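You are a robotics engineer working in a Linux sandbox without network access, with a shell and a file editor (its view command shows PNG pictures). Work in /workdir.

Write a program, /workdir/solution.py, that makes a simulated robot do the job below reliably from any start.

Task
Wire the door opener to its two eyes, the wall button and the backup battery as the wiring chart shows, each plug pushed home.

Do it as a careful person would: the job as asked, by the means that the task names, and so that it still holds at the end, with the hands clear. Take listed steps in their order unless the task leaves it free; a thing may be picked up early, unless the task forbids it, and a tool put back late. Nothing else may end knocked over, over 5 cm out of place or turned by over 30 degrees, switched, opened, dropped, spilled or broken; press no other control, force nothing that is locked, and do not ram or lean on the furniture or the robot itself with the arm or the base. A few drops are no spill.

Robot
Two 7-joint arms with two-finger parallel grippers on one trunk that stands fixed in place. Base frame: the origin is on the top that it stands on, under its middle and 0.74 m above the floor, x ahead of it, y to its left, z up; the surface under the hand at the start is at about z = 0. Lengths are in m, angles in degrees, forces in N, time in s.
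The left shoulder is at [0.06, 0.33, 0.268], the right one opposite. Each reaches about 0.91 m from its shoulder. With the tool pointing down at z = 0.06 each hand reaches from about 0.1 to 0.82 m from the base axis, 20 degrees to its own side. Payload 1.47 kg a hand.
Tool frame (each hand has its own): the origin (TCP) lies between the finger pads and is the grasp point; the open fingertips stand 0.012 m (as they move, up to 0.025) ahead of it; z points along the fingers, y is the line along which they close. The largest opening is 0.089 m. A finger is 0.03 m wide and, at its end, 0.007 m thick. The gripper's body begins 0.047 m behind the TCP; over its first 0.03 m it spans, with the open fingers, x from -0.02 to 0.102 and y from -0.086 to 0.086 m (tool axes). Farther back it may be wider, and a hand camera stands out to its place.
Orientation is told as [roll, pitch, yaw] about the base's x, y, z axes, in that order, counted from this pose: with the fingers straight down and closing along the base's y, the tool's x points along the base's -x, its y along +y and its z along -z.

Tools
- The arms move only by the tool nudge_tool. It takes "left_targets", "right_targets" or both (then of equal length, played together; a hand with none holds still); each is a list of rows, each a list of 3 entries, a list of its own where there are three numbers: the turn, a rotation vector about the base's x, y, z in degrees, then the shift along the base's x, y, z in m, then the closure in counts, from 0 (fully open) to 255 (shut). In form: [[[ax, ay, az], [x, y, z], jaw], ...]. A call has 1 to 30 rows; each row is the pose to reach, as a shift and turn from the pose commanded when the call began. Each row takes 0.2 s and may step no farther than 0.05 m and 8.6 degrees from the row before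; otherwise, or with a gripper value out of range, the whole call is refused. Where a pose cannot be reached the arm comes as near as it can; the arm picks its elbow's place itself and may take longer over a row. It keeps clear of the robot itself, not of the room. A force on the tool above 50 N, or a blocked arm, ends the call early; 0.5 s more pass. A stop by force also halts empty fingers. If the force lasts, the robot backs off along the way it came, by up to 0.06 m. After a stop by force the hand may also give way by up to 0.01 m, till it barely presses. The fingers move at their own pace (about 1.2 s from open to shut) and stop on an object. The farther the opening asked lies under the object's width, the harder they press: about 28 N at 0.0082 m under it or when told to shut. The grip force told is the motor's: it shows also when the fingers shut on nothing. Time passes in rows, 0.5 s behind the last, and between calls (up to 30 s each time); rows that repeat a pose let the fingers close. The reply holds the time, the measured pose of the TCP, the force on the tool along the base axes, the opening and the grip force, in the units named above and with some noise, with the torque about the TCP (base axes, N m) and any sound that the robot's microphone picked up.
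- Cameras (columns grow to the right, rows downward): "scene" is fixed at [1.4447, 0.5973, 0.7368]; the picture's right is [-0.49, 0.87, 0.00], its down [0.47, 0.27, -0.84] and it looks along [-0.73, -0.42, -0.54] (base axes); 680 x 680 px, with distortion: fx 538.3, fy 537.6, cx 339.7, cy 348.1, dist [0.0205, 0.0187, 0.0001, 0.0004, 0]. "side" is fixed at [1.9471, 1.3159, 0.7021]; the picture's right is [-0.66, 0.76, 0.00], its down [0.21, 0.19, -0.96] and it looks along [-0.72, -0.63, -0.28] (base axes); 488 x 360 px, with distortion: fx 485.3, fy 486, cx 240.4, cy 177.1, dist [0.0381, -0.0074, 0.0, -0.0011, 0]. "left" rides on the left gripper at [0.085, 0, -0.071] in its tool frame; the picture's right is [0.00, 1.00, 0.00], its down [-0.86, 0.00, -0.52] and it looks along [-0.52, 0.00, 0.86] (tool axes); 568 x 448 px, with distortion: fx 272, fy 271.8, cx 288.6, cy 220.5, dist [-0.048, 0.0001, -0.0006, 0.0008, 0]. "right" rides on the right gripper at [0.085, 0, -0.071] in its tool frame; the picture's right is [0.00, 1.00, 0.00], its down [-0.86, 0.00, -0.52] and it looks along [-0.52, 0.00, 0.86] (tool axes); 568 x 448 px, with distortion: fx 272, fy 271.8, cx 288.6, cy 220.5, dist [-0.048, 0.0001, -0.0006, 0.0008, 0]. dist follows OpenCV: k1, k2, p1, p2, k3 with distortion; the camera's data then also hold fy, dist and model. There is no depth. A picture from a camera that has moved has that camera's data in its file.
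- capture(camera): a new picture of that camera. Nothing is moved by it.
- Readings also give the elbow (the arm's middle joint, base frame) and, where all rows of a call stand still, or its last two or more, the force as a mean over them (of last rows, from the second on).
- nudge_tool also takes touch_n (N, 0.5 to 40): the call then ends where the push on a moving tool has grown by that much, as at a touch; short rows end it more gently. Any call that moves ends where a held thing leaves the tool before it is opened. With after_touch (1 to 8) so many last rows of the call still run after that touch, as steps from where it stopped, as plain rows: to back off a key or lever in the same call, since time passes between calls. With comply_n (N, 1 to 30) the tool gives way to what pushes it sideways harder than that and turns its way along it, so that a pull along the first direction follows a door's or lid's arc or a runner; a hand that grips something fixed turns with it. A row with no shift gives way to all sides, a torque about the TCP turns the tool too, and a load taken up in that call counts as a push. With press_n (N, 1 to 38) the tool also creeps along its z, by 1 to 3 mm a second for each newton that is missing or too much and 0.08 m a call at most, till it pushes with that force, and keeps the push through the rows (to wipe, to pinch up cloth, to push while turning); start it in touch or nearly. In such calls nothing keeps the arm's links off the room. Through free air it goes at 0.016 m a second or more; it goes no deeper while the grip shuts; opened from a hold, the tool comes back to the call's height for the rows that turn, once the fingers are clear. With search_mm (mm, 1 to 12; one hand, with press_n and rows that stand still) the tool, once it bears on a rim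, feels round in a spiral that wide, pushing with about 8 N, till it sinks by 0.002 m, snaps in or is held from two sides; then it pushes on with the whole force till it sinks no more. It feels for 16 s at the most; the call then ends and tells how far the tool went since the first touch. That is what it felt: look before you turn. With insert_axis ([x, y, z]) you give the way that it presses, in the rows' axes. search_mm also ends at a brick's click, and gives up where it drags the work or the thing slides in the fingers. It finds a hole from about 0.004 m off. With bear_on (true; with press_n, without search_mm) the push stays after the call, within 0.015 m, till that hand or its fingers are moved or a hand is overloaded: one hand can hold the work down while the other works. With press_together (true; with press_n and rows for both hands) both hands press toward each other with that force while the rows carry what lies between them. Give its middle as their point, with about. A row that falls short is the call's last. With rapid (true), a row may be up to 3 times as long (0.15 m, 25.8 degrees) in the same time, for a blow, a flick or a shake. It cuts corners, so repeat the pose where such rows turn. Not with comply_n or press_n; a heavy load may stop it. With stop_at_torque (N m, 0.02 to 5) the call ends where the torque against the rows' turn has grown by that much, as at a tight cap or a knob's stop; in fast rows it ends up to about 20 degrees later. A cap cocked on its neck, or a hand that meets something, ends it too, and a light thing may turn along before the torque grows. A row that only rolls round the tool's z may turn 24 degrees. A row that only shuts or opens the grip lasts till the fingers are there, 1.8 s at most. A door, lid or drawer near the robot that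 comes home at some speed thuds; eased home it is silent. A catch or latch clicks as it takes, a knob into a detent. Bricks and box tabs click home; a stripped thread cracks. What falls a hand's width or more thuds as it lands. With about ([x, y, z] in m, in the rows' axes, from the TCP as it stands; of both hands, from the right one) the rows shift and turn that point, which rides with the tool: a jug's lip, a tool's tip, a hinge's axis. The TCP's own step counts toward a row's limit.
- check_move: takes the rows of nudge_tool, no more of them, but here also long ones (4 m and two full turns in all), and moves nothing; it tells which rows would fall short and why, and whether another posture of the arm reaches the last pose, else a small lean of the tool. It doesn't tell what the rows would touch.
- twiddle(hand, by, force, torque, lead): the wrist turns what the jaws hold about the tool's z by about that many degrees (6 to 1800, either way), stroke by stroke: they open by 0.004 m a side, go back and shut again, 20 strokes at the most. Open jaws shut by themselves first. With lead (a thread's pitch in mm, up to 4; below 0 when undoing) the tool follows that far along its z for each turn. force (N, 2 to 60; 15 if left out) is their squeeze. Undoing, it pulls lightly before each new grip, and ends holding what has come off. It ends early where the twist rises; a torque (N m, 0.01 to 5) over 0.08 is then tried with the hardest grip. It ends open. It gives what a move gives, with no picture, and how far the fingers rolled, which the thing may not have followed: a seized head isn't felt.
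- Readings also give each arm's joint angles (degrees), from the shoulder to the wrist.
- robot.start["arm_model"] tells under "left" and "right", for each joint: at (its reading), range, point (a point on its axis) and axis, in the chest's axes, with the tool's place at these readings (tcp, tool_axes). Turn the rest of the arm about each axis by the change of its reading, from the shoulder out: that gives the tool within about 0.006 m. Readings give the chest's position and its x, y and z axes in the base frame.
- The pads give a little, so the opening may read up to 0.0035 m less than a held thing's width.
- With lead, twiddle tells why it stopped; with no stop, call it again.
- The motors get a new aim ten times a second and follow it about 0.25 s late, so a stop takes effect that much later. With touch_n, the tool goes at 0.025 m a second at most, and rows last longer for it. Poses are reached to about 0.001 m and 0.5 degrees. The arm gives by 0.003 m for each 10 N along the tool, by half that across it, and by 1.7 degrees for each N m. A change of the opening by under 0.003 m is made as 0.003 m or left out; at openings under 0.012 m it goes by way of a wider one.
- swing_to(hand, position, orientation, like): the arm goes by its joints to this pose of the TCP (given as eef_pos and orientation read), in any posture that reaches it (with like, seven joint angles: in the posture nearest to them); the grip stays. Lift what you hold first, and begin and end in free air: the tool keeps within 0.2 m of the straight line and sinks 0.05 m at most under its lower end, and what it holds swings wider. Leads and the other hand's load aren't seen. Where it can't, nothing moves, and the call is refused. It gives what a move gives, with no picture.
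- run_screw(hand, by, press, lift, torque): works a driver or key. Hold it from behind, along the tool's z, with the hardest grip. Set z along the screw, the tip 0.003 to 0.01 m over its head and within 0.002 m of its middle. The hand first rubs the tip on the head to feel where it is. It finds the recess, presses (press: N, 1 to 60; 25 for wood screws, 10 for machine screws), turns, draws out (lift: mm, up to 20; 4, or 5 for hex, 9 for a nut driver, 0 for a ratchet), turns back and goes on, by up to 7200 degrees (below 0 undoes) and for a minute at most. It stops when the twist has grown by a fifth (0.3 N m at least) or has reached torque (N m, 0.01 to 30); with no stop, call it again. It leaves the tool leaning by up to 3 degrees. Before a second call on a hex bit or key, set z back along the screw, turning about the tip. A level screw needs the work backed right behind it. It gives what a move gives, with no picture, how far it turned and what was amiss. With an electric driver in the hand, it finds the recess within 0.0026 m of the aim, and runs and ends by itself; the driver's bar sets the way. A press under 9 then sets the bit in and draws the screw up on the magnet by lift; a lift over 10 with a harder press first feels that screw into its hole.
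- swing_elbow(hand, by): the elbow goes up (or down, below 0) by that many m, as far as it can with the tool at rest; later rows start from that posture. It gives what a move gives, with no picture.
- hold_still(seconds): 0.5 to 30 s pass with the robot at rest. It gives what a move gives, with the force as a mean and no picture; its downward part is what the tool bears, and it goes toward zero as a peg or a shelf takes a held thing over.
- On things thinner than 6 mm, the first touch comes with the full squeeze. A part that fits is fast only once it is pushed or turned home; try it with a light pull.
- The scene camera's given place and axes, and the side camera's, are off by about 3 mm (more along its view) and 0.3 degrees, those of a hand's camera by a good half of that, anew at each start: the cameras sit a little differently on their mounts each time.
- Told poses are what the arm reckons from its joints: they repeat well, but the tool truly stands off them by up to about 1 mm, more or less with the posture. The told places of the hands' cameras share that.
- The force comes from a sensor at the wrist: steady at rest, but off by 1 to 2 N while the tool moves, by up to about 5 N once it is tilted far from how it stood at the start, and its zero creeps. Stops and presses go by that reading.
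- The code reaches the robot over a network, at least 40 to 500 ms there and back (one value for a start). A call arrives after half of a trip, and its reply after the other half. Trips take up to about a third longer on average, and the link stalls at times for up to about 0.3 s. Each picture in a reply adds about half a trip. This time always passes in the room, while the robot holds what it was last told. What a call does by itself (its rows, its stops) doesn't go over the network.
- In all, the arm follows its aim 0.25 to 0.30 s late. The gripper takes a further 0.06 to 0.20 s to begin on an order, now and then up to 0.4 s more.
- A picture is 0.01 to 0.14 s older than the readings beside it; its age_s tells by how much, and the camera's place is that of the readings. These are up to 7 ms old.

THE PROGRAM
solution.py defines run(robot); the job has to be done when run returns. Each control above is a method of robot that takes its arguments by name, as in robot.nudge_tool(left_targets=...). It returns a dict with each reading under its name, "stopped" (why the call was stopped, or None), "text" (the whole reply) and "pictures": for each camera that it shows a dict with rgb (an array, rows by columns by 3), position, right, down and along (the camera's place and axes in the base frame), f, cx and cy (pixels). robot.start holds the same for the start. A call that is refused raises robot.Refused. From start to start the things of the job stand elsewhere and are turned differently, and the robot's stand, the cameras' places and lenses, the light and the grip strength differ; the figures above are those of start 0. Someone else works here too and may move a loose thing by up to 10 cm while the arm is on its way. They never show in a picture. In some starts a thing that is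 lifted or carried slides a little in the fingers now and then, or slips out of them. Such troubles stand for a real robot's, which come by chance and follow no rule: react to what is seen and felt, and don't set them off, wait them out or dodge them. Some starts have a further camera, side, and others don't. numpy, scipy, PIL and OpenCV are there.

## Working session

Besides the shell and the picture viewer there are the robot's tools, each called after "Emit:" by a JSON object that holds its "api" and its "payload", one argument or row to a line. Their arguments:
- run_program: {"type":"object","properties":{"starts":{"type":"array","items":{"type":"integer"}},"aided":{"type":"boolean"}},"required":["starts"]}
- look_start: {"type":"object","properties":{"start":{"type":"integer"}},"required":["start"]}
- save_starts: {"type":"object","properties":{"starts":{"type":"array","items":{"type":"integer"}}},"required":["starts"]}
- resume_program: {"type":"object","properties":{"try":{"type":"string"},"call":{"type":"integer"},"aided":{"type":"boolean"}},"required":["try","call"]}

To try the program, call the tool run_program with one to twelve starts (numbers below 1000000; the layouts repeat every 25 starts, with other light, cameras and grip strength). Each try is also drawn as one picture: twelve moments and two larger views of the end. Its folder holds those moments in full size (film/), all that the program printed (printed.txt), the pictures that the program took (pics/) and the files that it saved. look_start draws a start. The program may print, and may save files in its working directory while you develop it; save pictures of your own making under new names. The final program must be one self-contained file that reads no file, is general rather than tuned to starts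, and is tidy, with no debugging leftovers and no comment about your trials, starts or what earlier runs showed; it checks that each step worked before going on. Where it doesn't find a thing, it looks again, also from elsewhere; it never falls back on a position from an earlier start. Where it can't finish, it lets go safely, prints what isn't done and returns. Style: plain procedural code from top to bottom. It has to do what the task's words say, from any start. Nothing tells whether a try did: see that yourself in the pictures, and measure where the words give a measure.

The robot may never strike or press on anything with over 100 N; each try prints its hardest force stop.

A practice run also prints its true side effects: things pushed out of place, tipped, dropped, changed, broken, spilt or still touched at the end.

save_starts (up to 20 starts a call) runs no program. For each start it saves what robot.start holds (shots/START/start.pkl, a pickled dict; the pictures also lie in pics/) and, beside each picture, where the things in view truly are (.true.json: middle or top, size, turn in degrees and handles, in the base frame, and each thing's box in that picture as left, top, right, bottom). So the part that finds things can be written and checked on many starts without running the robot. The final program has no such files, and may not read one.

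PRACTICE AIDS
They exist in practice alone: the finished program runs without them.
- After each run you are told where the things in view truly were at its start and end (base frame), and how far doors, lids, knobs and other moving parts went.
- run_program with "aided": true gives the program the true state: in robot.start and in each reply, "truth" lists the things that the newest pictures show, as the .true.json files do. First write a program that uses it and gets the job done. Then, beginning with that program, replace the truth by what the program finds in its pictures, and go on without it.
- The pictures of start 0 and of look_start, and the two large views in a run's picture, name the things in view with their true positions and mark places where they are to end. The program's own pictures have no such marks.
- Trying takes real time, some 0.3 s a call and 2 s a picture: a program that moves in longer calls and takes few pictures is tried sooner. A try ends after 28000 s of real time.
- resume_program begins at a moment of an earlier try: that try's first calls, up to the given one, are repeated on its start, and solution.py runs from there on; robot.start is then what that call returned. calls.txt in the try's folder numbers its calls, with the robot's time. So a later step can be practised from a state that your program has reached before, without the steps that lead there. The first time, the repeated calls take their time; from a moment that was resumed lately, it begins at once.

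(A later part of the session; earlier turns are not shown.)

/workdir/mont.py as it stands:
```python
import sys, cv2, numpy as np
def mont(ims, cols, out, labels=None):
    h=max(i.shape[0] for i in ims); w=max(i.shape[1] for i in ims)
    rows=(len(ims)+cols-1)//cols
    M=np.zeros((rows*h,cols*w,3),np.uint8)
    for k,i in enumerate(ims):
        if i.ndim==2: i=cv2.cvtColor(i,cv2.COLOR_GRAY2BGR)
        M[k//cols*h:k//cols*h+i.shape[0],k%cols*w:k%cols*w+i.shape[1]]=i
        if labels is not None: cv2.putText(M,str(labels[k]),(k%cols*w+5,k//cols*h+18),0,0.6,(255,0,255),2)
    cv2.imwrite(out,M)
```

View /workdir/v/a.png

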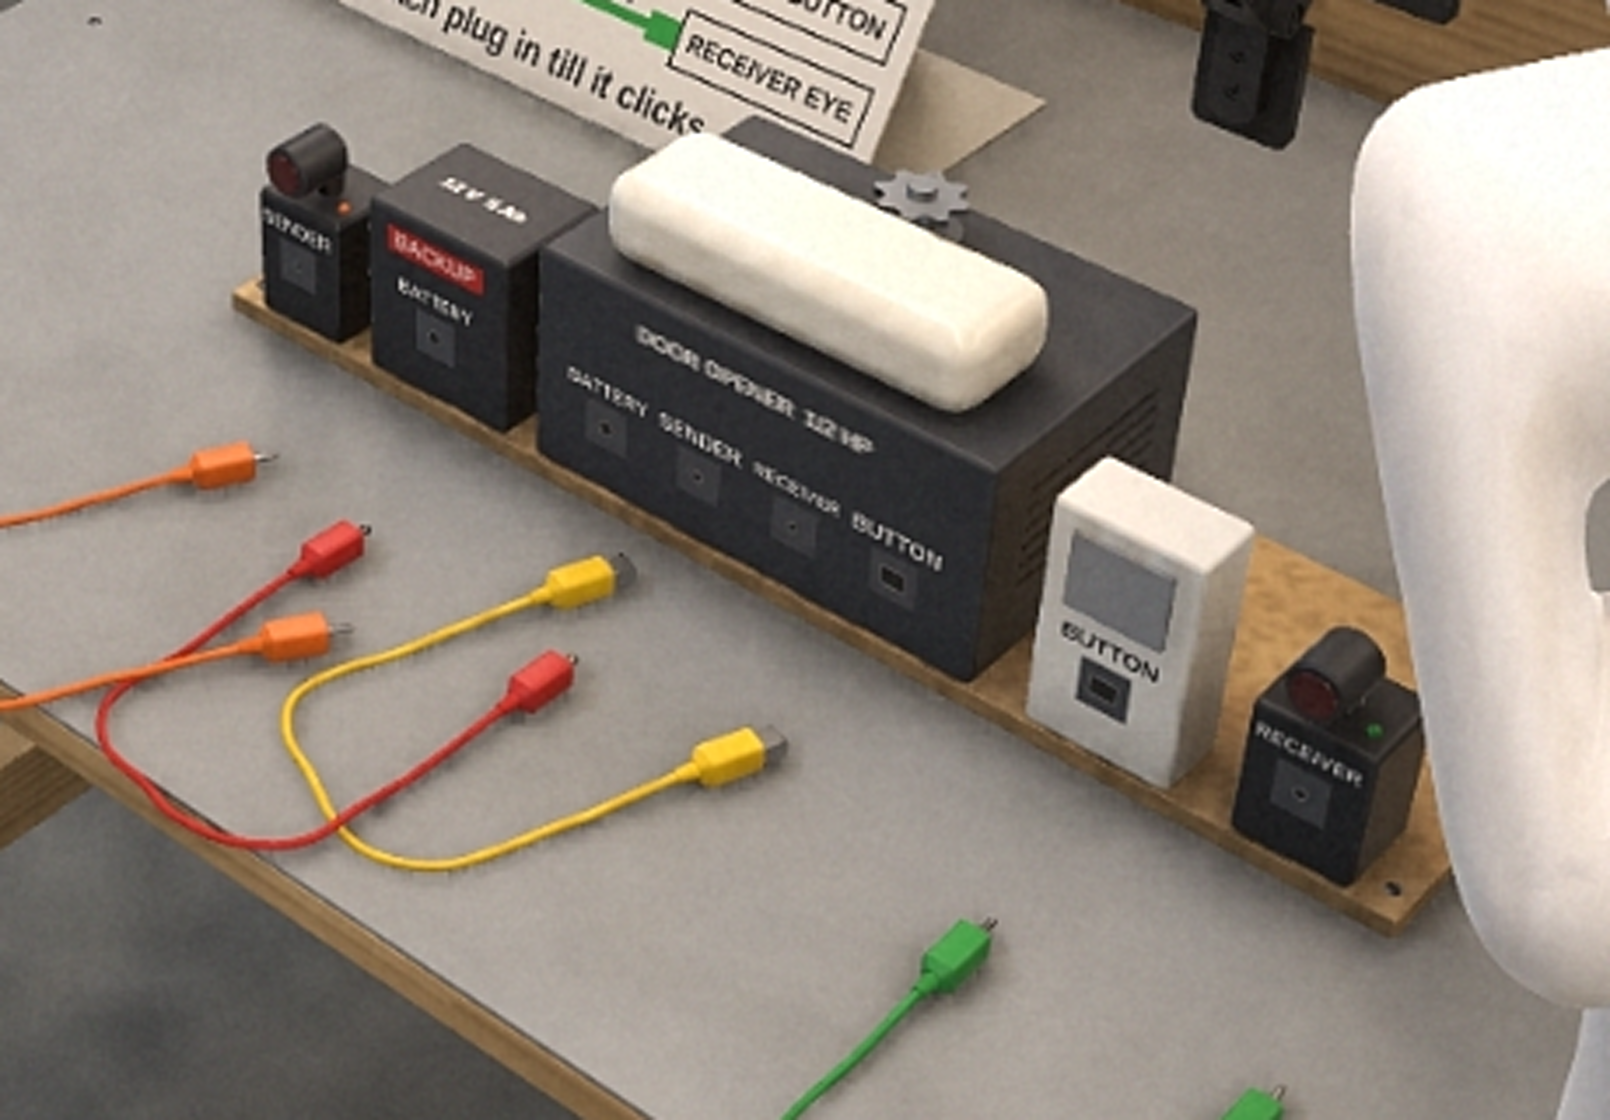

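```bash
cd /workdir; cat > geo.py <<'E'
import numpy as np, cv2, pickle, json
from scipy.spatial.transform import Rotation as Rot
def cam_R(p): return np.array([p['right'],p['down'],p['along']],float)
def Kof(p): return np.array([[p['f'],0,p['cx']],[0,p['fy'],p['cy']],[0,0,1.]])
def project(p,X):
    X=np.asarray(X,float); q=(X-np.array(p['position']))@cam_R(p).T
    x=q[...,0]/q[...,2]; y=q[...,1]/q[...,2]; k1,k2,p1,p2,k3=p['dist']
    r2=x*x+y*y; s=1+r2*(k1+r2*(k2+r2*k3))
    return np.stack([p['f']*(x*s+2*p1*x*y+p2*(r2+2*x*x))+p['cx'],p['fy']*(y*s+p1*(r2+2*y*y)+2*p2*x*y)+p['cy']],-1)
def rays(p,uv):
    uv=np.asarray(uv,float).reshape(-1,1,2)
    n=cv2.undistortPointsIter(uv,Kof(p),np.array(p['dist'],float),None,None,(3,20,1e-8)).reshape(-1,2)
    d=np.c_[n,np.ones(len(n))]@cam_R(p)
    return d/np.linalg.norm(d,axis=1,keepdims=True)
def hit(p,uv,axis,val):
    d=rays(p,uv); o=np.array(p['position']); t=(val-o[axis])/d[:,axis]
    return o+d*t[:,None]
def tri(obs):
    A=np.zeros((3,3));b=np.zeros(3)
    for p,uv in obs:
        d=rays(p,uv)[0];M=np.eye(3)-np.outer(d,d);A+=M;b+=M@np.array(p['position'])
    return np.linalg.solve(A,b)
def start(s): return pickle.load(open(f'/workdir/shots/{s}/start.pkl','rb'))
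def loadpic(path):
    p=json.load(open(path[:-4]+'.json')); p['rgb']=cv2.imread(path)[:,:,::-1].copy()
    for k in ['position','right','down','along','dist']: p[k]=np.array(p[k],float)
    return p
def warp(p,o,u,v,nu,nv):
    a,b=np.meshgrid(np.arange(nu),np.arange(nv))
    X=np.array(o)+a[...,None]*np.array(u)+b[...,None]*np.array(v)
    m=project(p,X).astype(np.float32)
    return cv2.remap(p['rgb'],m[...,0],m[...,1],cv2.INTER_CUBIC)
E
python3 -c "
from geo import *
np.set_printoptions(precision=4,suppress=True)
p=start(5)['pictures']['scene']
Z=lambda x,y:(220+(x+.5)/3.5-.5,240+(y+.5)/3.5-.5)
print(hit(p,[Z(1393,937),Z(234,308)],2,0))
print(hit(p,[Z(1345,885),Z(1170,785),Z(973,683),Z(538,463),Z(508,430),Z(337,340)],2,0.012))
for y in (0.14,0.145,0.15):print(hit(p,[Z(1300,793),Z(1103,690),Z(892,577),Z(793,526),Z(697,477),Z(604,428),Z(434,338),Z(297,266),Z(997,470),Z(545,250)],1,y))
from mont import *
ims=[warp(start(s)['pictures']['scene'],[1.0,-0.1,0.012],[-.0015,0,0],[0,.0015,0],600,220)[:,:,::-1] for s in range(25)]
mont(ims,3,'v/a.png',range(25))
"
```

```text
[[0.235  0.149  0.    ]
 [0.8927 0.1535 0.    ]]
[[0.2593 0.1481 0.012 ]
 [0.3425 0.1455 0.012 ]
 [0.44   0.1482 0.012 ]
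 [0.6821 0.1581 0.012 ]
 [0.7098 0.1482 0.012 ]
 [0.8223 0.1501 0.012 ]]
[[0.2891 0.14   0.038 ]
 [0.3827 0.14   0.0372]
 [0.4918 0.14   0.0377]
 [0.5464 0.14   0.0369]
 [0.6016 0.14   0.0357]
 [0.6574 0.14   0.0355]
 [0.7657 0.14   0.0352]
 [0.8595 0.14   0.0347]
 [0.4469 0.14   0.1212]
 [0.6966 0.14   0.1185]]
[[0.2871 0.145  0.0428]
 [0.3801 0.145  0.042 ]
 [0.4887 0.145  0.0425]
 [0.543  0.145  0.0417]
 [0.5979 0.145  0.0406]
 [0.6534 0.145  0.0403]
 [0.7612 0.145  0.0401]
 [0.8544 0.145  0.0395]
 [0.444  0.145  0.1256]
 [0.6924 0.145  0.1229]]
[[0.2851 0.15   0.0476]
 [0.3776 0.15   0.0468]
 [0.4856 0.15   0.0474]
 [0.5396 0.15   0.0465]
 [0.5942 0.15   0.0454]
 [0.6495 0.15   0.0451]
 [0.7566 0.15   0.0449]
 [0.8494 0.15   0.0443]
 [0.4412 0.15   0.1299]
 [0.6882 0.15   0.1273]]
```

View /workdir/v/a.png

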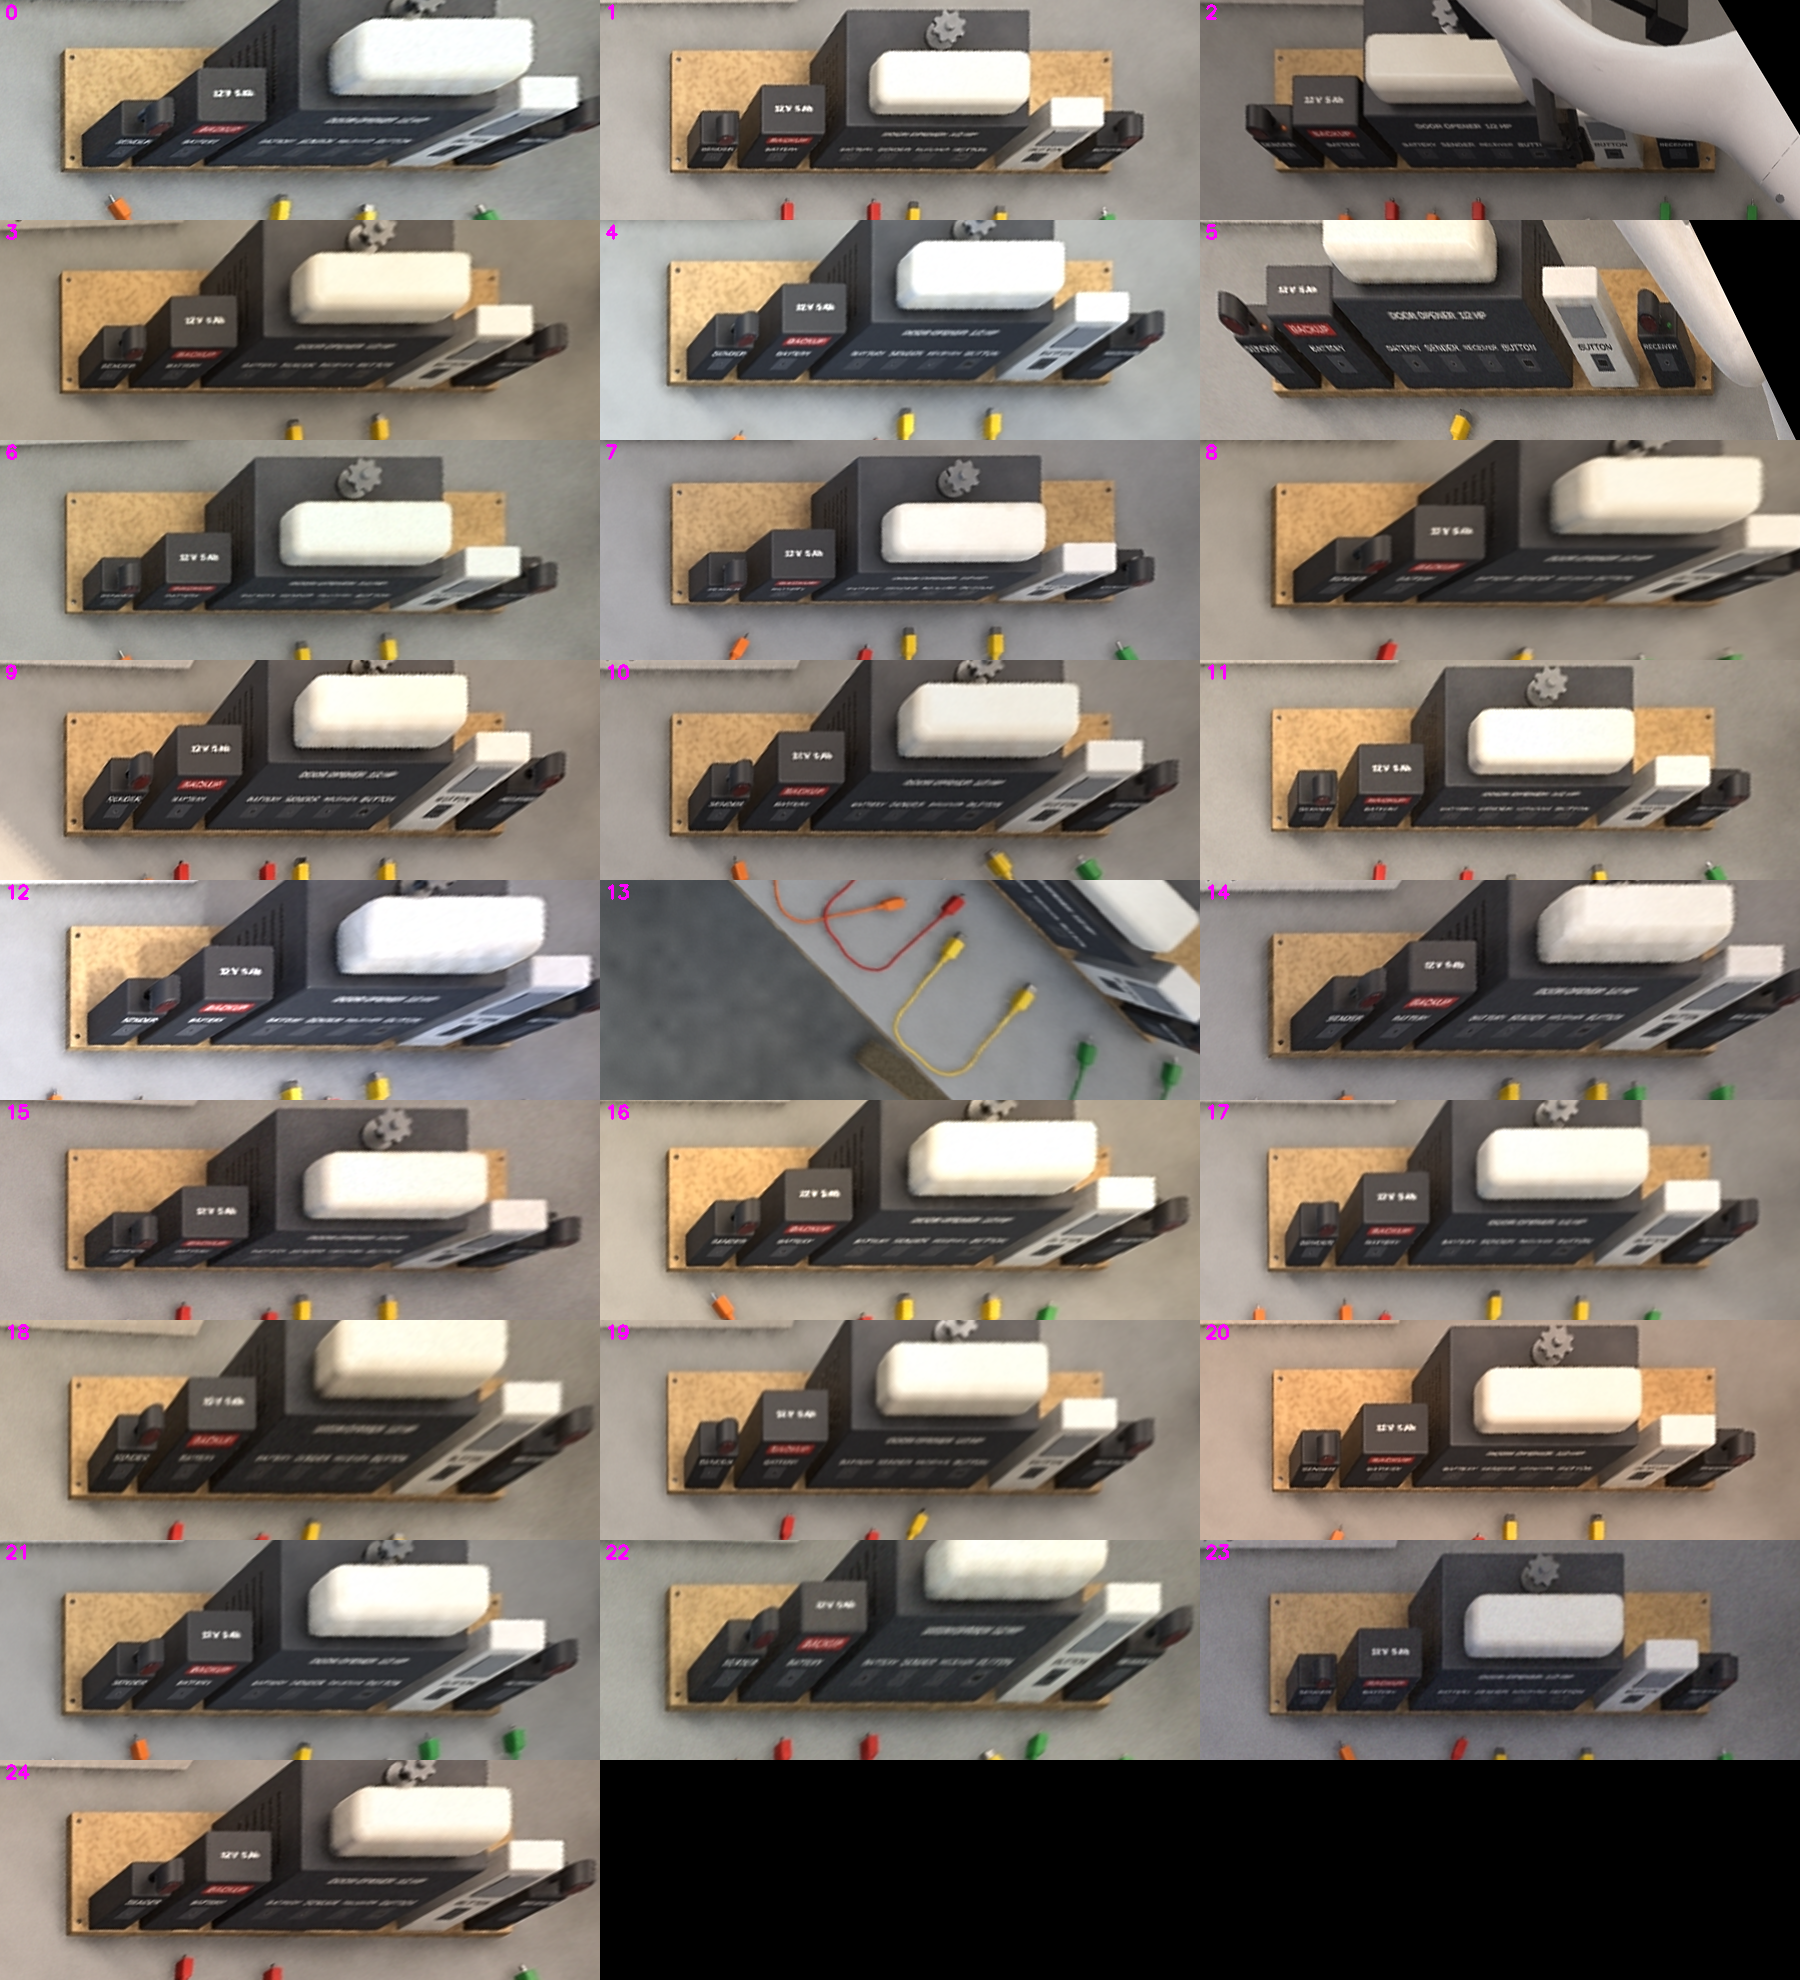

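```bash
cd /workdir; cat > kin.py <<'E'
import numpy as np
from scipy.spatial.transform import Rotation as Rot
R0=np.diag([-1.,1.,-1.])
def rv(v): return Rot.from_rotvec(v).as_matrix()
def model(st,hand):
    m=st['arm_model'][hand]; c=np.array(st['chest position'])
    return dict(at=np.radians(m['at']),lim=np.radians(m['range']),pt=np.array(m['point'])+c,ax=np.array(m['axis']),tcp=np.array(m['tcp'])+c,R=np.array(m['tool_axes']).T)
def rod(a,t):
    K=np.array([[0,-a[2],a[1]],[a[2],0,-a[0]],[-a[1],a[0],0]])
    return np.eye(3)+np.sin(t)*K+(1-np.cos(t))*K@K
def fk(m,q):
    R=np.eye(3);t=np.zeros(3);P=[];A=[]
    for i in range(7):
        P.append(R@m['pt'][i]+t);A.append(R@m['ax'][i])
        r=rod(m['ax'][i],q[i]-m['at'][i]); t=t+R@(m['pt'][i]-r@m['pt'][i]); R=R@r
    return R@m['tcp']+t,R@m['R'],np.array(P),np.array(A)
def ik(m,p,R,q,it=80):
    q=np.array(q,float)
    for k in range(it):
        pp,RR,P,A=fk(m,q)
        e=np.r_[p-pp,0.3*Rot.from_matrix(R@RR.T).as_rotvec()]
        if np.linalg.norm(e)<2e-4: break
        J=np.r_[np.cross(A,pp-P).T,0.3*A.T]
        d=J.T@np.linalg.solve(J@J.T+1e-4*np.eye(6),e)
        d*=min(1,0.25/np.abs(d).max())
        q=np.clip(q+d,m['lim'][:,0]+.03,m['lim'][:,1]-.03)
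    return q,np.linalg.norm(e)
def hand_R(yaw,tilt,roll):
    return rv([0,0,np.radians(yaw)])@rv([0,np.radians(-roll),0])@rv([np.radians(-tilt),0,0])@rv([0,0,-np.pi/2])@R0
E
python3 -c "
from geo import *; from kin import *
np.set_printoptions(precision=3,suppress=True,linewidth=150)
st=start(0);m=model(st,'left')
print(hand_R(0,20,30))
q0=np.zeros(7); print(fk(m,q0))
m2=model(start(2),'left'); print(fk(m2,q0)[:2])
q0=np.radians([0,20,0,90,0,70,90])
for p in [(0.285,0.18,0.06),(0.54,0.18,0.06),(0.757,0.18,0.06),(0.85,0.18,0.06),(0.79,0.24,0.03),(0.815,0.21,0.03),(0.18,0.22,0.03)]:
  for roll in (0,10,20,30,40):
    q,e=ik(m,np.array(p),hand_R(0,22,roll),q0);print(p,roll,np.degrees(q).round(),round(e,4))
"
```

```text
[[ 0.171  0.866  0.47 ]
 [ 0.94   0.    -0.342]
 [-0.296  0.5   -0.814]]
(array([-0.041,  0.33 ,  1.15 ]), array([[-1.,  0., -0.],
       [-0., -1.,  0.],
       [-0.,  0.,  1.]]), array([[ 0.06 ,  0.33 ,  0.268],
       [ 0.06 ,  0.33 ,  0.268],
       [ 0.06 ,  0.33 ,  0.561],
       [ 0.112,  0.33 ,  0.561],
       [ 0.035,  0.33 ,  0.904],
       [ 0.035,  0.33 ,  0.904],
       [-0.041,  0.33 ,  1.001]]), array([[ 0.,  0., -1.],
       [ 0.,  1.,  0.],
       [ 0., -0., -1.],
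       [ 0.,  1., -0.],
       [ 0., -0., -1.],
       [-0.,  1., -0.],
       [ 0., -0., -1.]]))
(array([-0.041,  0.33 ,  1.15 ]), array([[-1.,  0., -0.],
       [-0., -1., -0.],
       [-0., -0.,  1.]]))
(0.285, 0.18, 0.06) 0 [ 22. -22.   6. 173.  51.  28.  72.] 0.0
(0.285, 0.18, 0.06) 10 [ 37. -26.  -0. 179.  63.  13.  65.] 0.0002
(0.285, 0.18, 0.06) 20 [ 96. -37. -52. 179.  70. -27.  54.] 0.0293
(0.285, 0.18, 0.06) 30 [124. -54. -86. 179.  48. -64.  58.] 0.0709
(0.285, 0.18, 0.06) 40 [ 97.  45. -58. 179. -15. -82. 154.] 0.0911
(0.54, 0.18, 0.06) 0 [ -1.  20.  12. 124.  31.  36.  76.] 0.0
(0.54, 0.18, 0.06) 10 [ -2.  17.  16. 131.  41.  23.  64.] 0.0
(0.54, 0.18, 0.06) 20 [ -7.  17.  26. 135.  62.  10.  43.] 0.0
(0.54, 0.18, 0.06) 30 [-13.  20.  34. 130. 113.   3. -12.] 0.0
(0.54, 0.18, 0.06) 40 [  6.  16.  11. 133. 144.  14. -44.] 0.0002
(0.757, 0.18, 0.06) 0 [ 1. 61.  9. 55. 16. 63. 89.] 0.0
(0.757, 0.18, 0.06) 10 [-0. 52. 11. 74. 18. 44. 82.] 0.0001
(0.757, 0.18, 0.06) 20 [-2. 47. 15. 86. 21. 27. 75.] 0.0
(0.757, 0.18, 0.06) 30 [-7. 46. 22. 95. 24. 11. 65.] 0.0
(0.757, 0.18, 0.06) 40 [-16.  50.  34. 101.  25.  -6.  55.] 0.0001
(0.85, 0.18, 0.06) 0 [-2. 73. 21. 35.  0. 67. 95.] 0.0573
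(0.85, 0.18, 0.06) 10 [ 4. 87. 21. 10. -0. 70. 91.] 0.0246
(0.85, 0.18, 0.06) 20 [ 3. 73. 11. 38. 14. 49. 83.] 0.0001
(0.85, 0.18, 0.06) 30 [-0. 64. 15. 60. 16. 27. 74.] 0.0
(0.85, 0.18, 0.06) 40 [-5. 63. 23. 71. 17.  9. 65.] 0.0
(0.79, 0.24, 0.03) 0 [-3. 84. 21. 18.  1. 79. 89.] 0.005
(0.79, 0.24, 0.03) 10 [-4. 62. 10. 59. 17. 50. 78.] 0.0
(0.79, 0.24, 0.03) 20 [-7. 56. 14. 75. 21. 32. 70.] 0.0
(0.79, 0.24, 0.03) 30 [-11.  54.  21.  85.  24.  15.  59.] 0.0
(0.79, 0.24, 0.03) 40 [-20.  58.  34.  92.  25.  -1.  47.] 0.0001
(0.815, 0.21, 0.03) 0 [ 1. 88. 22. 10. -0. 79. 92.] 0.0255
(0.815, 0.21, 0.03) 10 [-0. 73. 10. 40. 15. 58. 83.] 0.0001
(0.815, 0.21, 0.03) 20 [-3. 62. 13. 64. 17. 36. 75.] 0.0001
(0.815, 0.21, 0.03) 30 [-6. 59. 19. 76. 20. 18. 66.] 0.0
(0.815, 0.21, 0.03) 40 [-13.  61.  29.  83.  21.   2.  55.] 0.0
(0.18, 0.22, 0.03) 0 [ -15. -114.   88.  179.  108.  128.   73.] 0.129
(0.18, 0.22, 0.03) 10 [173. -49. 112. 179. 112.  76. 173.] 0.5725
(0.18, 0.22, 0.03) 20 [151. -83. 163. 179. 122. 140. 173.] 0.3899
(0.18, 0.22, 0.03) 30 [151. -53. 163. 179. 135. 107. 173.] 0.4453
(0.18, 0.22, 0.03) 40 [173.  32.  37. 179. 131. -17. 173.] 0.1108
```

```bash
cd /workdir; cat > lib0.py <<'E'
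import numpy as np, cv2, time, pickle
from scipy.spatial.transform import Rotation as Rot
R0=np.diag([-1.,1.,-1.])
def rv(v): return Rot.from_rotvec(v).as_matrix()
def hand_R(yaw,tilt,roll):
    return rv([0,0,np.radians(yaw)])@rv([0,np.radians(-roll),0])@rv([np.radians(-tilt),0,0])@rv([0,0,-np.pi/2])@R0
def rpy(R): return Rot.from_matrix(R@R0).as_euler('xyz',degrees=True).tolist()
S={'jaw':{'left':0,'right':0}}
def note(r,tag=''):
    S['r']=r
    print(tag,'t',r['time'],'stop',r['stopped'],'pics',list(r.get('pictures',{})), r['left_eef_pos'],r['left_orientation'],'F',r['left_contact_force'],'w',r['left_gripper_width'],r['left_gripper_force'],r['left_joint angles'])
    return r
def pose(h):
    r=S['r']; return np.array(r[h+'_eef_pos']),Rot.from_euler('xyz',r[h+'_orientation'],degrees=True).as_matrix()@R0
def move(robot,h,p,R=None,jaw=None,step=0.04,**kw):
    p0,Rc=pose(h)
    if R is None:R=Rc
    if jaw is not None:S['jaw'][h]=jaw
    w=Rot.from_matrix(R@Rc.T).as_rotvec(degrees=True); d=np.array(p)-p0
    n=int(max(1,np.ceil(np.linalg.norm(d)/step),np.ceil(np.linalg.norm(w)/7)))
    rows=[[(w*k/n).tolist(),(d*k/n).tolist(),S['jaw'][h]] for k in range(1,n+1)]
    return note(robot.nudge_tool(**{h+'_targets':rows},**kw),'move')
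def swing(robot,h,p,R,like=None):
    kw={} if like is None else {'like':like}
    return note(robot.swing_to(hand=h,position=list(map(float,p)),orientation=rpy(R),**kw),'swing')
E
cat lib0.py > solution.py; cat >> solution.py <<'E'
def run(robot):
    note(robot.start)
    import os; print(os.getcwd(), os.listdir('.'))
    swing(robot,'right',[0.35,-0.02,0.45],hand_R(180,59,0))
    r=move(robot,'left',[0.35,0.22,0.33],R0); print(r['text'])
    r=robot.capture(camera='right'); print(r['text'], list(r))
    move(robot,'left',[0.35,0.22,0.33],R0,jaw=212);note(robot.hold_still(seconds=1))
    robot.capture(camera='right')
    move(robot,'left',[0.35,0.22,0.33],hand_R(0,0,0))
    robot.capture(camera='right');robot.capture(camera='left')
    move(robot,'left',[0.35,0.22,0.33],hand_R(0,0,0),jaw=0);note(robot.hold_still(seconds=1))
    robot.capture(camera='right')
    swing(robot,'right',[0.35,-0.25,0.40],R0)
    swing(robot,'left',[0.54,0.25,0.15],hand_R(0,15,0),like=[-1,20,12,124,31,36,76])
    robot.capture(camera='left')
    for x,roll in ((0.38,0),(0.30,-10),(0.5,0),(0.62,0),(0.75,10),(0.83,25)):
        move(robot,'left',[x,0.22,0.10],hand_R(0,20,roll))
        robot.capture(camera='left')
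E
```

```text
(no output)
```

Emit:
{"api": "run_program", "payload": {
  "starts": [0],
  "aided": true
}}

```text
start 0: the program ran to its end; ended at 40 s after 27 calls; force stops 0; side effects: none; picture: runs/003_start0/film.png
truly, at the start (base frame, m): orange lead middle [0.799, 0.341, 0.003]; orange plug middle [0.916, 0.291, 0.008], turned -144.0 degrees; orange plug middle [0.811, 0.213, 0.008], turned -144.0 degrees; red lead middle [0.557, 0.375, 0.004]; red plug middle [0.631, 0.272, 0.008], turned -175.0 degrees; red plug middle [0.501, 0.262, 0.008], turned -175.0 degrees; yellow lead middle [0.518, 0.336, 0.003]; yellow plug middle [0.568, 0.219, 0.008], turned 173.0 degrees; yellow plug middle [0.439, 0.235, 0.008], turned 173.0 degrees; green lead middle [0.251, 0.36, 0.003]; green plug middle [0.363, 0.3, 0.008], turned -149.0 degrees; green plug middle [0.252, 0.233, 0.008], turned -149.0 degrees
truly, at the end (base frame, m): orange lead middle [0.799, 0.341, 0.003]; orange plug middle [0.916, 0.291, 0.008], turned -144.0 degrees; orange plug middle [0.811, 0.213, 0.008], turned -144.0 degrees; red lead middle [0.557, 0.375, 0.004]; red plug middle [0.631, 0.272, 0.008], turned -175.0 degrees; red plug middle [0.501, 0.262, 0.008], turned -175.0 degrees; yellow lead middle [0.518, 0.336, 0.003]; yellow plug middle [0.568, 0.219, 0.008], turned 173.0 degrees; yellow plug middle [0.439, 0.235, 0.008], turned 173.0 degrees; green lead middle [0.251, 0.36, 0.003]; green plug middle [0.363, 0.3, 0.008], turned -149.0 degrees; green plug middle [0.252, 0.233, 0.008], turned -149.0 degrees; wiring chart middle [0.911, -0.202, 0.133], turned 179.0 degrees
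, 0.4731]
right_eef_pos: [0.3499, -0.0201, 0.4504]
right_orientation: [0.1, -58.7, 90.0]
right_contact_force: [-0.1, 0.1, -0.4]
right_ft_torque: [0.03, 0.0, -0.01]
right_gripper_width: 0.0888
right_gripper_force: 0.0
right_joint angles: [6.8, -33.7, 11.3, 130.1, 65.6, 73.3, 92.1]
right_elbow: [-0.06, -0.3341, 0.5399]
left joints allow a turn about the tool's z of: [360.0, -60.0]
chest position: [-0.0001, 0.0, 0.2681]
chest axes: [[1.0, 0.0, 0.0], [0.0, 1.0, 0.0], [0.0, 0.0, 1.0]]
taken ['stopped', 'text', 'taken', 'truth', 'pictures']
move t 9.7 stop None pics [] [0.3502, 0.22, 0.3306] [0.0, 0.0, 0.0] F [0.2, 0.3, -0.3] w 0.0145 0.0 [-48.6, -53.5, 42.1, 127.2, 32.9, 96.6, 163.9]
 t 11.6 stop None pics [] [0.3502, 0.2201, 0.3306] [0.0, 0.0, 0.0] F [0.2, 0.3, -0.5] w 0.0145 0.0 [-48.6, -53.5, 42.1, 127.2, 32.9, 96.6, 163.9]
move t 15.6 stop None pics [] [0.3503, 0.2208, 0.3293] [-0.2, 0.0, -89.9] F [0.4, 0.1, -0.2] w 0.0145 0.1 [-24.5, -40.5, 31.1, 129.1, 19.7, 87.5, 89.2]
move t 18.4 stop None pics [] [0.3504, 0.2196, 0.3309] [-0.2, 0.0, -89.9] F [0.3, 0.1, 0.1] w 0.0888 0.1 [-24.5, -40.5, 31.2, 128.8, 19.7, 87.6, 89.4]
 t 20.3 stop None pics [] [0.3504, 0.2196, 0.3309] [-0.2, 0.0, -89.9] F [0.4, -0.1, 0.0] w 0.0888 0.2 [-24.5, -40.5, 31.2, 128.8, 19.7, 87.6, 89.4]
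swing t 23.6 stop None pics [] [0.3505, 0.2196, 0.3309] [-0.1, 0.0, -89.9] F [0.4, -0.1, 0.0] w 0.0888 0.1 [-24.5, -40.5, 31.2, 128.8, 19.7, 87.6, 89.4]
swing t 25.7 stop None pics [] [0.5403, 0.2499, 0.1491] [-0.2, -15.1, -89.9] F [0.3, 0.3, -0.3] w 0.0888 0.1 [-15.3, 8.7, 19.6, 121.8, 15.9, 50.2, 83.9]
move t 28.2 stop None pics [] [0.3788, 0.2201, 0.1005] [0.3, -19.8, -90.0] F [0.0, -0.1, -0.3] w 0.0888 0.1 [-6.7, -14.5, 17.6, 156.2, 38.5, 40.2, 70.2]
move t 30.1 stop None pics [] [0.3008, 0.2194, 0.101] [-10.6, -19.8, -86.6] F [0.3, -0.1, -0.1] w 0.0888 0.1 [-6.4, -24.3, 16.9, 162.6, 35.9, 53.7, 75.3]
move t 32.7 stop None pics [] [0.5005, 0.2206, 0.099] [-0.2, -20.1, -89.9] F [0.4, 0.1, -0.1] w 0.0888 0.1 [-9.0, 8.0, 16.1, 132.6, 27.8, 40.8, 75.6]
move t 34.8 stop None pics [] [0.6204, 0.2204, 0.1005] [-0.2, -20.1, -89.9] F [0.5, -0.1, 0.1] w 0.0888 0.1 [-6.4, 27.5, 12.8, 104.7, 19.1, 48.4, 82.2]
move t 37.1 stop None pics [] [0.7497, 0.2194, 0.0997] [10.7, -19.6, -93.7] F [-0.3, 0.2, 0.3] w 0.0888 0.1 [-3.2, 45.7, 10.7, 77.1, 15.8, 47.7, 82.0]
move t 39.1 stop None pics [] [0.8296, 0.22, 0.1004] [26.4, -17.8, -98.7] F [0.3, -0.1, 0.3] w 0.0888 0.0 [-3.3, 55.5, 13.3, 66.2, 14.2, 34.6, 77.4]
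```

```bash
cd /workdir; ls runs/003_start0 runs/003_start0/pics; head -40 runs/003_start0/printed.txt | cut -c1-400; cat runs/003_start0/calls.txt | cut -c1-150 | head -12; python3 -c "
from mont import *
import glob
f=sorted(glob.glob('runs/003_start0/pics/*.png')); f=[x for x in f if '000_' not in x]
print(f)
mont([cv2.imread(x) for x in f],3,'v/a.png',[x[-13:] for x in f])"
```

```text
runs/003_start0:
calls.txt
film
film.png
pics
printed.txt
solution.py

runs/003_start0/pics:
000_left.json
000_left.png
000_right.json
000_right.png
000_scene.json
000_scene.png
000_side.json
000_side.png
004_right.json
004_right.png
008_right.json
008_right.png
010_right.json
010_right.png
011_left.json
011_left.png
015_right.json
015_right.png
019_left.json
019_left.png
021_left.json
021_left.png
024_left.json
024_left.png
026_left.json
026_left.png
028_left.json
028_left.png
031_left.json
031_left.png
033_left.json
033_left.png
 t 0.0 stop None pics ['scene', 'right', 'left', 'side'] [0.3064, 0.3914, 0.431] [0.0, 0.0, 0.0] F [0.0, 0.0, 0.0] w 0.0888 0.0 [-50.0, -42.2, 18.7, 115.7, 12.9, 104.6, 147.4]
/workdir/runs/003_start0 ['.link', 'solution.py', 'printed.txt', 'pics']
swing t 5.2 stop None pics [] [0.3064, 0.3914, 0.431] [0.0, 0.0, 0.0] F [0.0, -0.1, 0.1] w 0.0888 0.0 [-50.0, -42.2, 18.7, 115.7, 12.9, 104.6, 147.4]
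move t 7.5 stop None pics [] [0.3497, 0.2196, 0.3295] [0.1, 0.1, 0.0] F [0.2, 0.5, 0.2] w 0.0888 0.1 [-48.5, -53.7, 42.2, 127.5, 33.0, 96.6, 164.0]
time: 7.5
left_eef_pos: [0.3497, 0.2196, 0.3295]
left_orientation: [0.1, 0.1, 0.0]
left_contact_force: [0.2, 0.5, 0.2]
left_ft_torque: [-0.06, 0.03, -0.01]
left_gripper_width: 0.0888
left_gripper_force: 0.1
left_joint angles: [-48.5, -53.7, 42.2, 127.5, 33.0, 96.6, 164.0]
left_elbow: [-0.0552, 0.1471, 0.4731]
right_eef_pos: [0.3499, -0.0201, 0.4504]
right_orientation: [0.1, -58.7, 90.0]
right_contact_force: [-0.1, 0.1, -0.4]
right_ft_torque: [0.03, 0.0, -0.01]
right_gripper_width: 0.0888
right_gripper_force: 0.0
right_joint angles: [6.8, -33.7, 11.3, 130.1, 65.6, 73.3, 92.1]
right_elbow: [-0.06, -0.3341, 0.5399]
left joints allow a turn about the tool's z of: [360.0, -60.0]
chest position: [-0.0001, 0.0, 0.2681]
chest axes: [[1.0, 0.0, 0.0], [0.0, 1.0, 0.0], [0.0, 0.0, 1.0]]
taken ['stopped', 'text', 'taken', 'truth', 'pictures']
move t 9.7 stop None pics [] [0.3502, 0.22, 0.3306] [0.0, 0.0, 0.0] F [0.2, 0.3, -0.3] w 0.0145 0.0 [-48.6, -53.5, 42.1, 127.2, 32.9, 96.6, 163.9]
 t 11.6 stop None pics [] [0.3502, 0.2201, 0.3306] [0.0, 0.0, 0.0] F [0.2, 0.3, -0.5] w 0.0145 0.0 [-48.6, -53.5, 42.1, 127.2, 32.9, 96.6, 163.9]
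move t 15.6 stop None pics [] [0.3503, 0.2208, 0.3293] [-0.2, 0.0, -89.9] F [0.4, 0.1, -0.2] w 0.0145 0.1 [-24.5, -40.5, 31.1, 129.1, 19.7, 87.5, 89.2]
move t 18.4 stop None pics [] [0.3504, 0.2196, 0.3309] [-0.2, 0.0, -89.9] F [0.3, 0.1, 0.1] w 0.0888 0.1 [-24.5, -40.5, 31.2, 128.8, 19.7, 87.6, 89.4]
 t 20.3 stop None pics [] [0.3504, 0.2196, 0.3309] [-0.2, 0.0, -89.9] F [0.4, -0.1, 0.0] w 0.0888 0.2 [-24.5, -40.5, 31.2, 128.8, 19.7, 87.6, 89.4]
swing t 23.6 stop None pics [] [0.3505, 0.2196, 0.3309] [-0.1, 0.0, -89.9] F [0.4, -0.1, 0.0] w 0.0888 0.1 [-24.5, -40.5, 31.2, 128.8, 19.7, 87.6, 89.4]
swing t 25.7 stop None pics [] [0.5403, 0.2499, 0.1491] [-0.2, -15.1, -89.9] F [0.3, 0.3, -0.3] w 0.0888 0.1 [-15.3, 8.7, 19.6, 121.8, 15.9, 50.2, 83.9]
move t 28.2 stop None pics [] [0.3788, 0.2201, 0.1005] [0.3, -19.8, -90.0] F [0.0, -0.1, -0.3] w 0.0888 0.1 [-6.7, -14.5, 17.6, 156.2, 38.5, 40.2, 70.2]
move t 30.1 stop None pics [] [0.3008, 0.2194, 0.101] [-10.6, -19.8, -86.6] F [0.3, -0.1, -0.1] w 0.0888 0.1 [-6.4, -24.3, 16.9, 162.6, 35.9, 53.7, 75.3]
move t 32.7 stop None pics [] [0.5005, 0.2206, 0.099] [-0.2, -20.1, -89.9] F [0.4, 0.1, -0.1] w 0.0888 0.1 [-9.0, 8.0, 16.1, 132.6, 27.8, 40.8, 75.6]
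move t 34.8 stop None pics [] [0.6204, 0.2204, 0.1005] [-0.2, -20.1, -89.9] F [0.5, -0.1, 0.1] w 0.0888 0.1 [-6.4, 27.5, 12.8, 104.7, 19.1, 48.4, 82.2]
move t 37.1 stop None pics [] [0.7497, 0.2194, 0.0997] [10.7, -19.6, -93.7] F [-0.3, 0.2, 0.3] w 0.0888 0.1 [-3.2, 45.7, 10.7, 77.1, 15.8, 47.7, 82.0]
move t 39.1 stop None pics [] [0.8296, 0.22, 0.1004] [26.4, -17.8, -98.7] F [0.3, -0.1, 0.3] w 0.0888 0.0 [-3.3, 55.5, 13.3, 66.2, 14.2, 34.6, 77.4]
1 5.2 s swing_to
2 7.5 s nudge_tool
3 7.9 s capture
4 9.7 s nudge_tool
5 11.6 s hold_still
6 11.9 s capture
7 15.6 s nudge_tool
8 16.0 s capture
9 16.6 s capture
10 18.4 s nudge_tool
11 20.3 s hold_still
12 20.6 s capture
['runs/003_start0/pics/004_right.png', 'runs/003_start0/pics/008_right.png', 'runs/003_start0/pics/010_right.png', 'runs/003_start0/pics/011_left.png', 'runs/003_start0/pics/015_right.png', 'runs/003_start0/pics/019_left.png', 'runs/003_start0/pics/021_left.png', 'runs/003_start0/pics/024_left.png', 'runs/003_start0/pics/026_left.png', 'runs/003_start0/pics/028_left.png', 'runs/003_start0/pics/031_left.png', 'runs/003_start0/pics/033_left.png']
```

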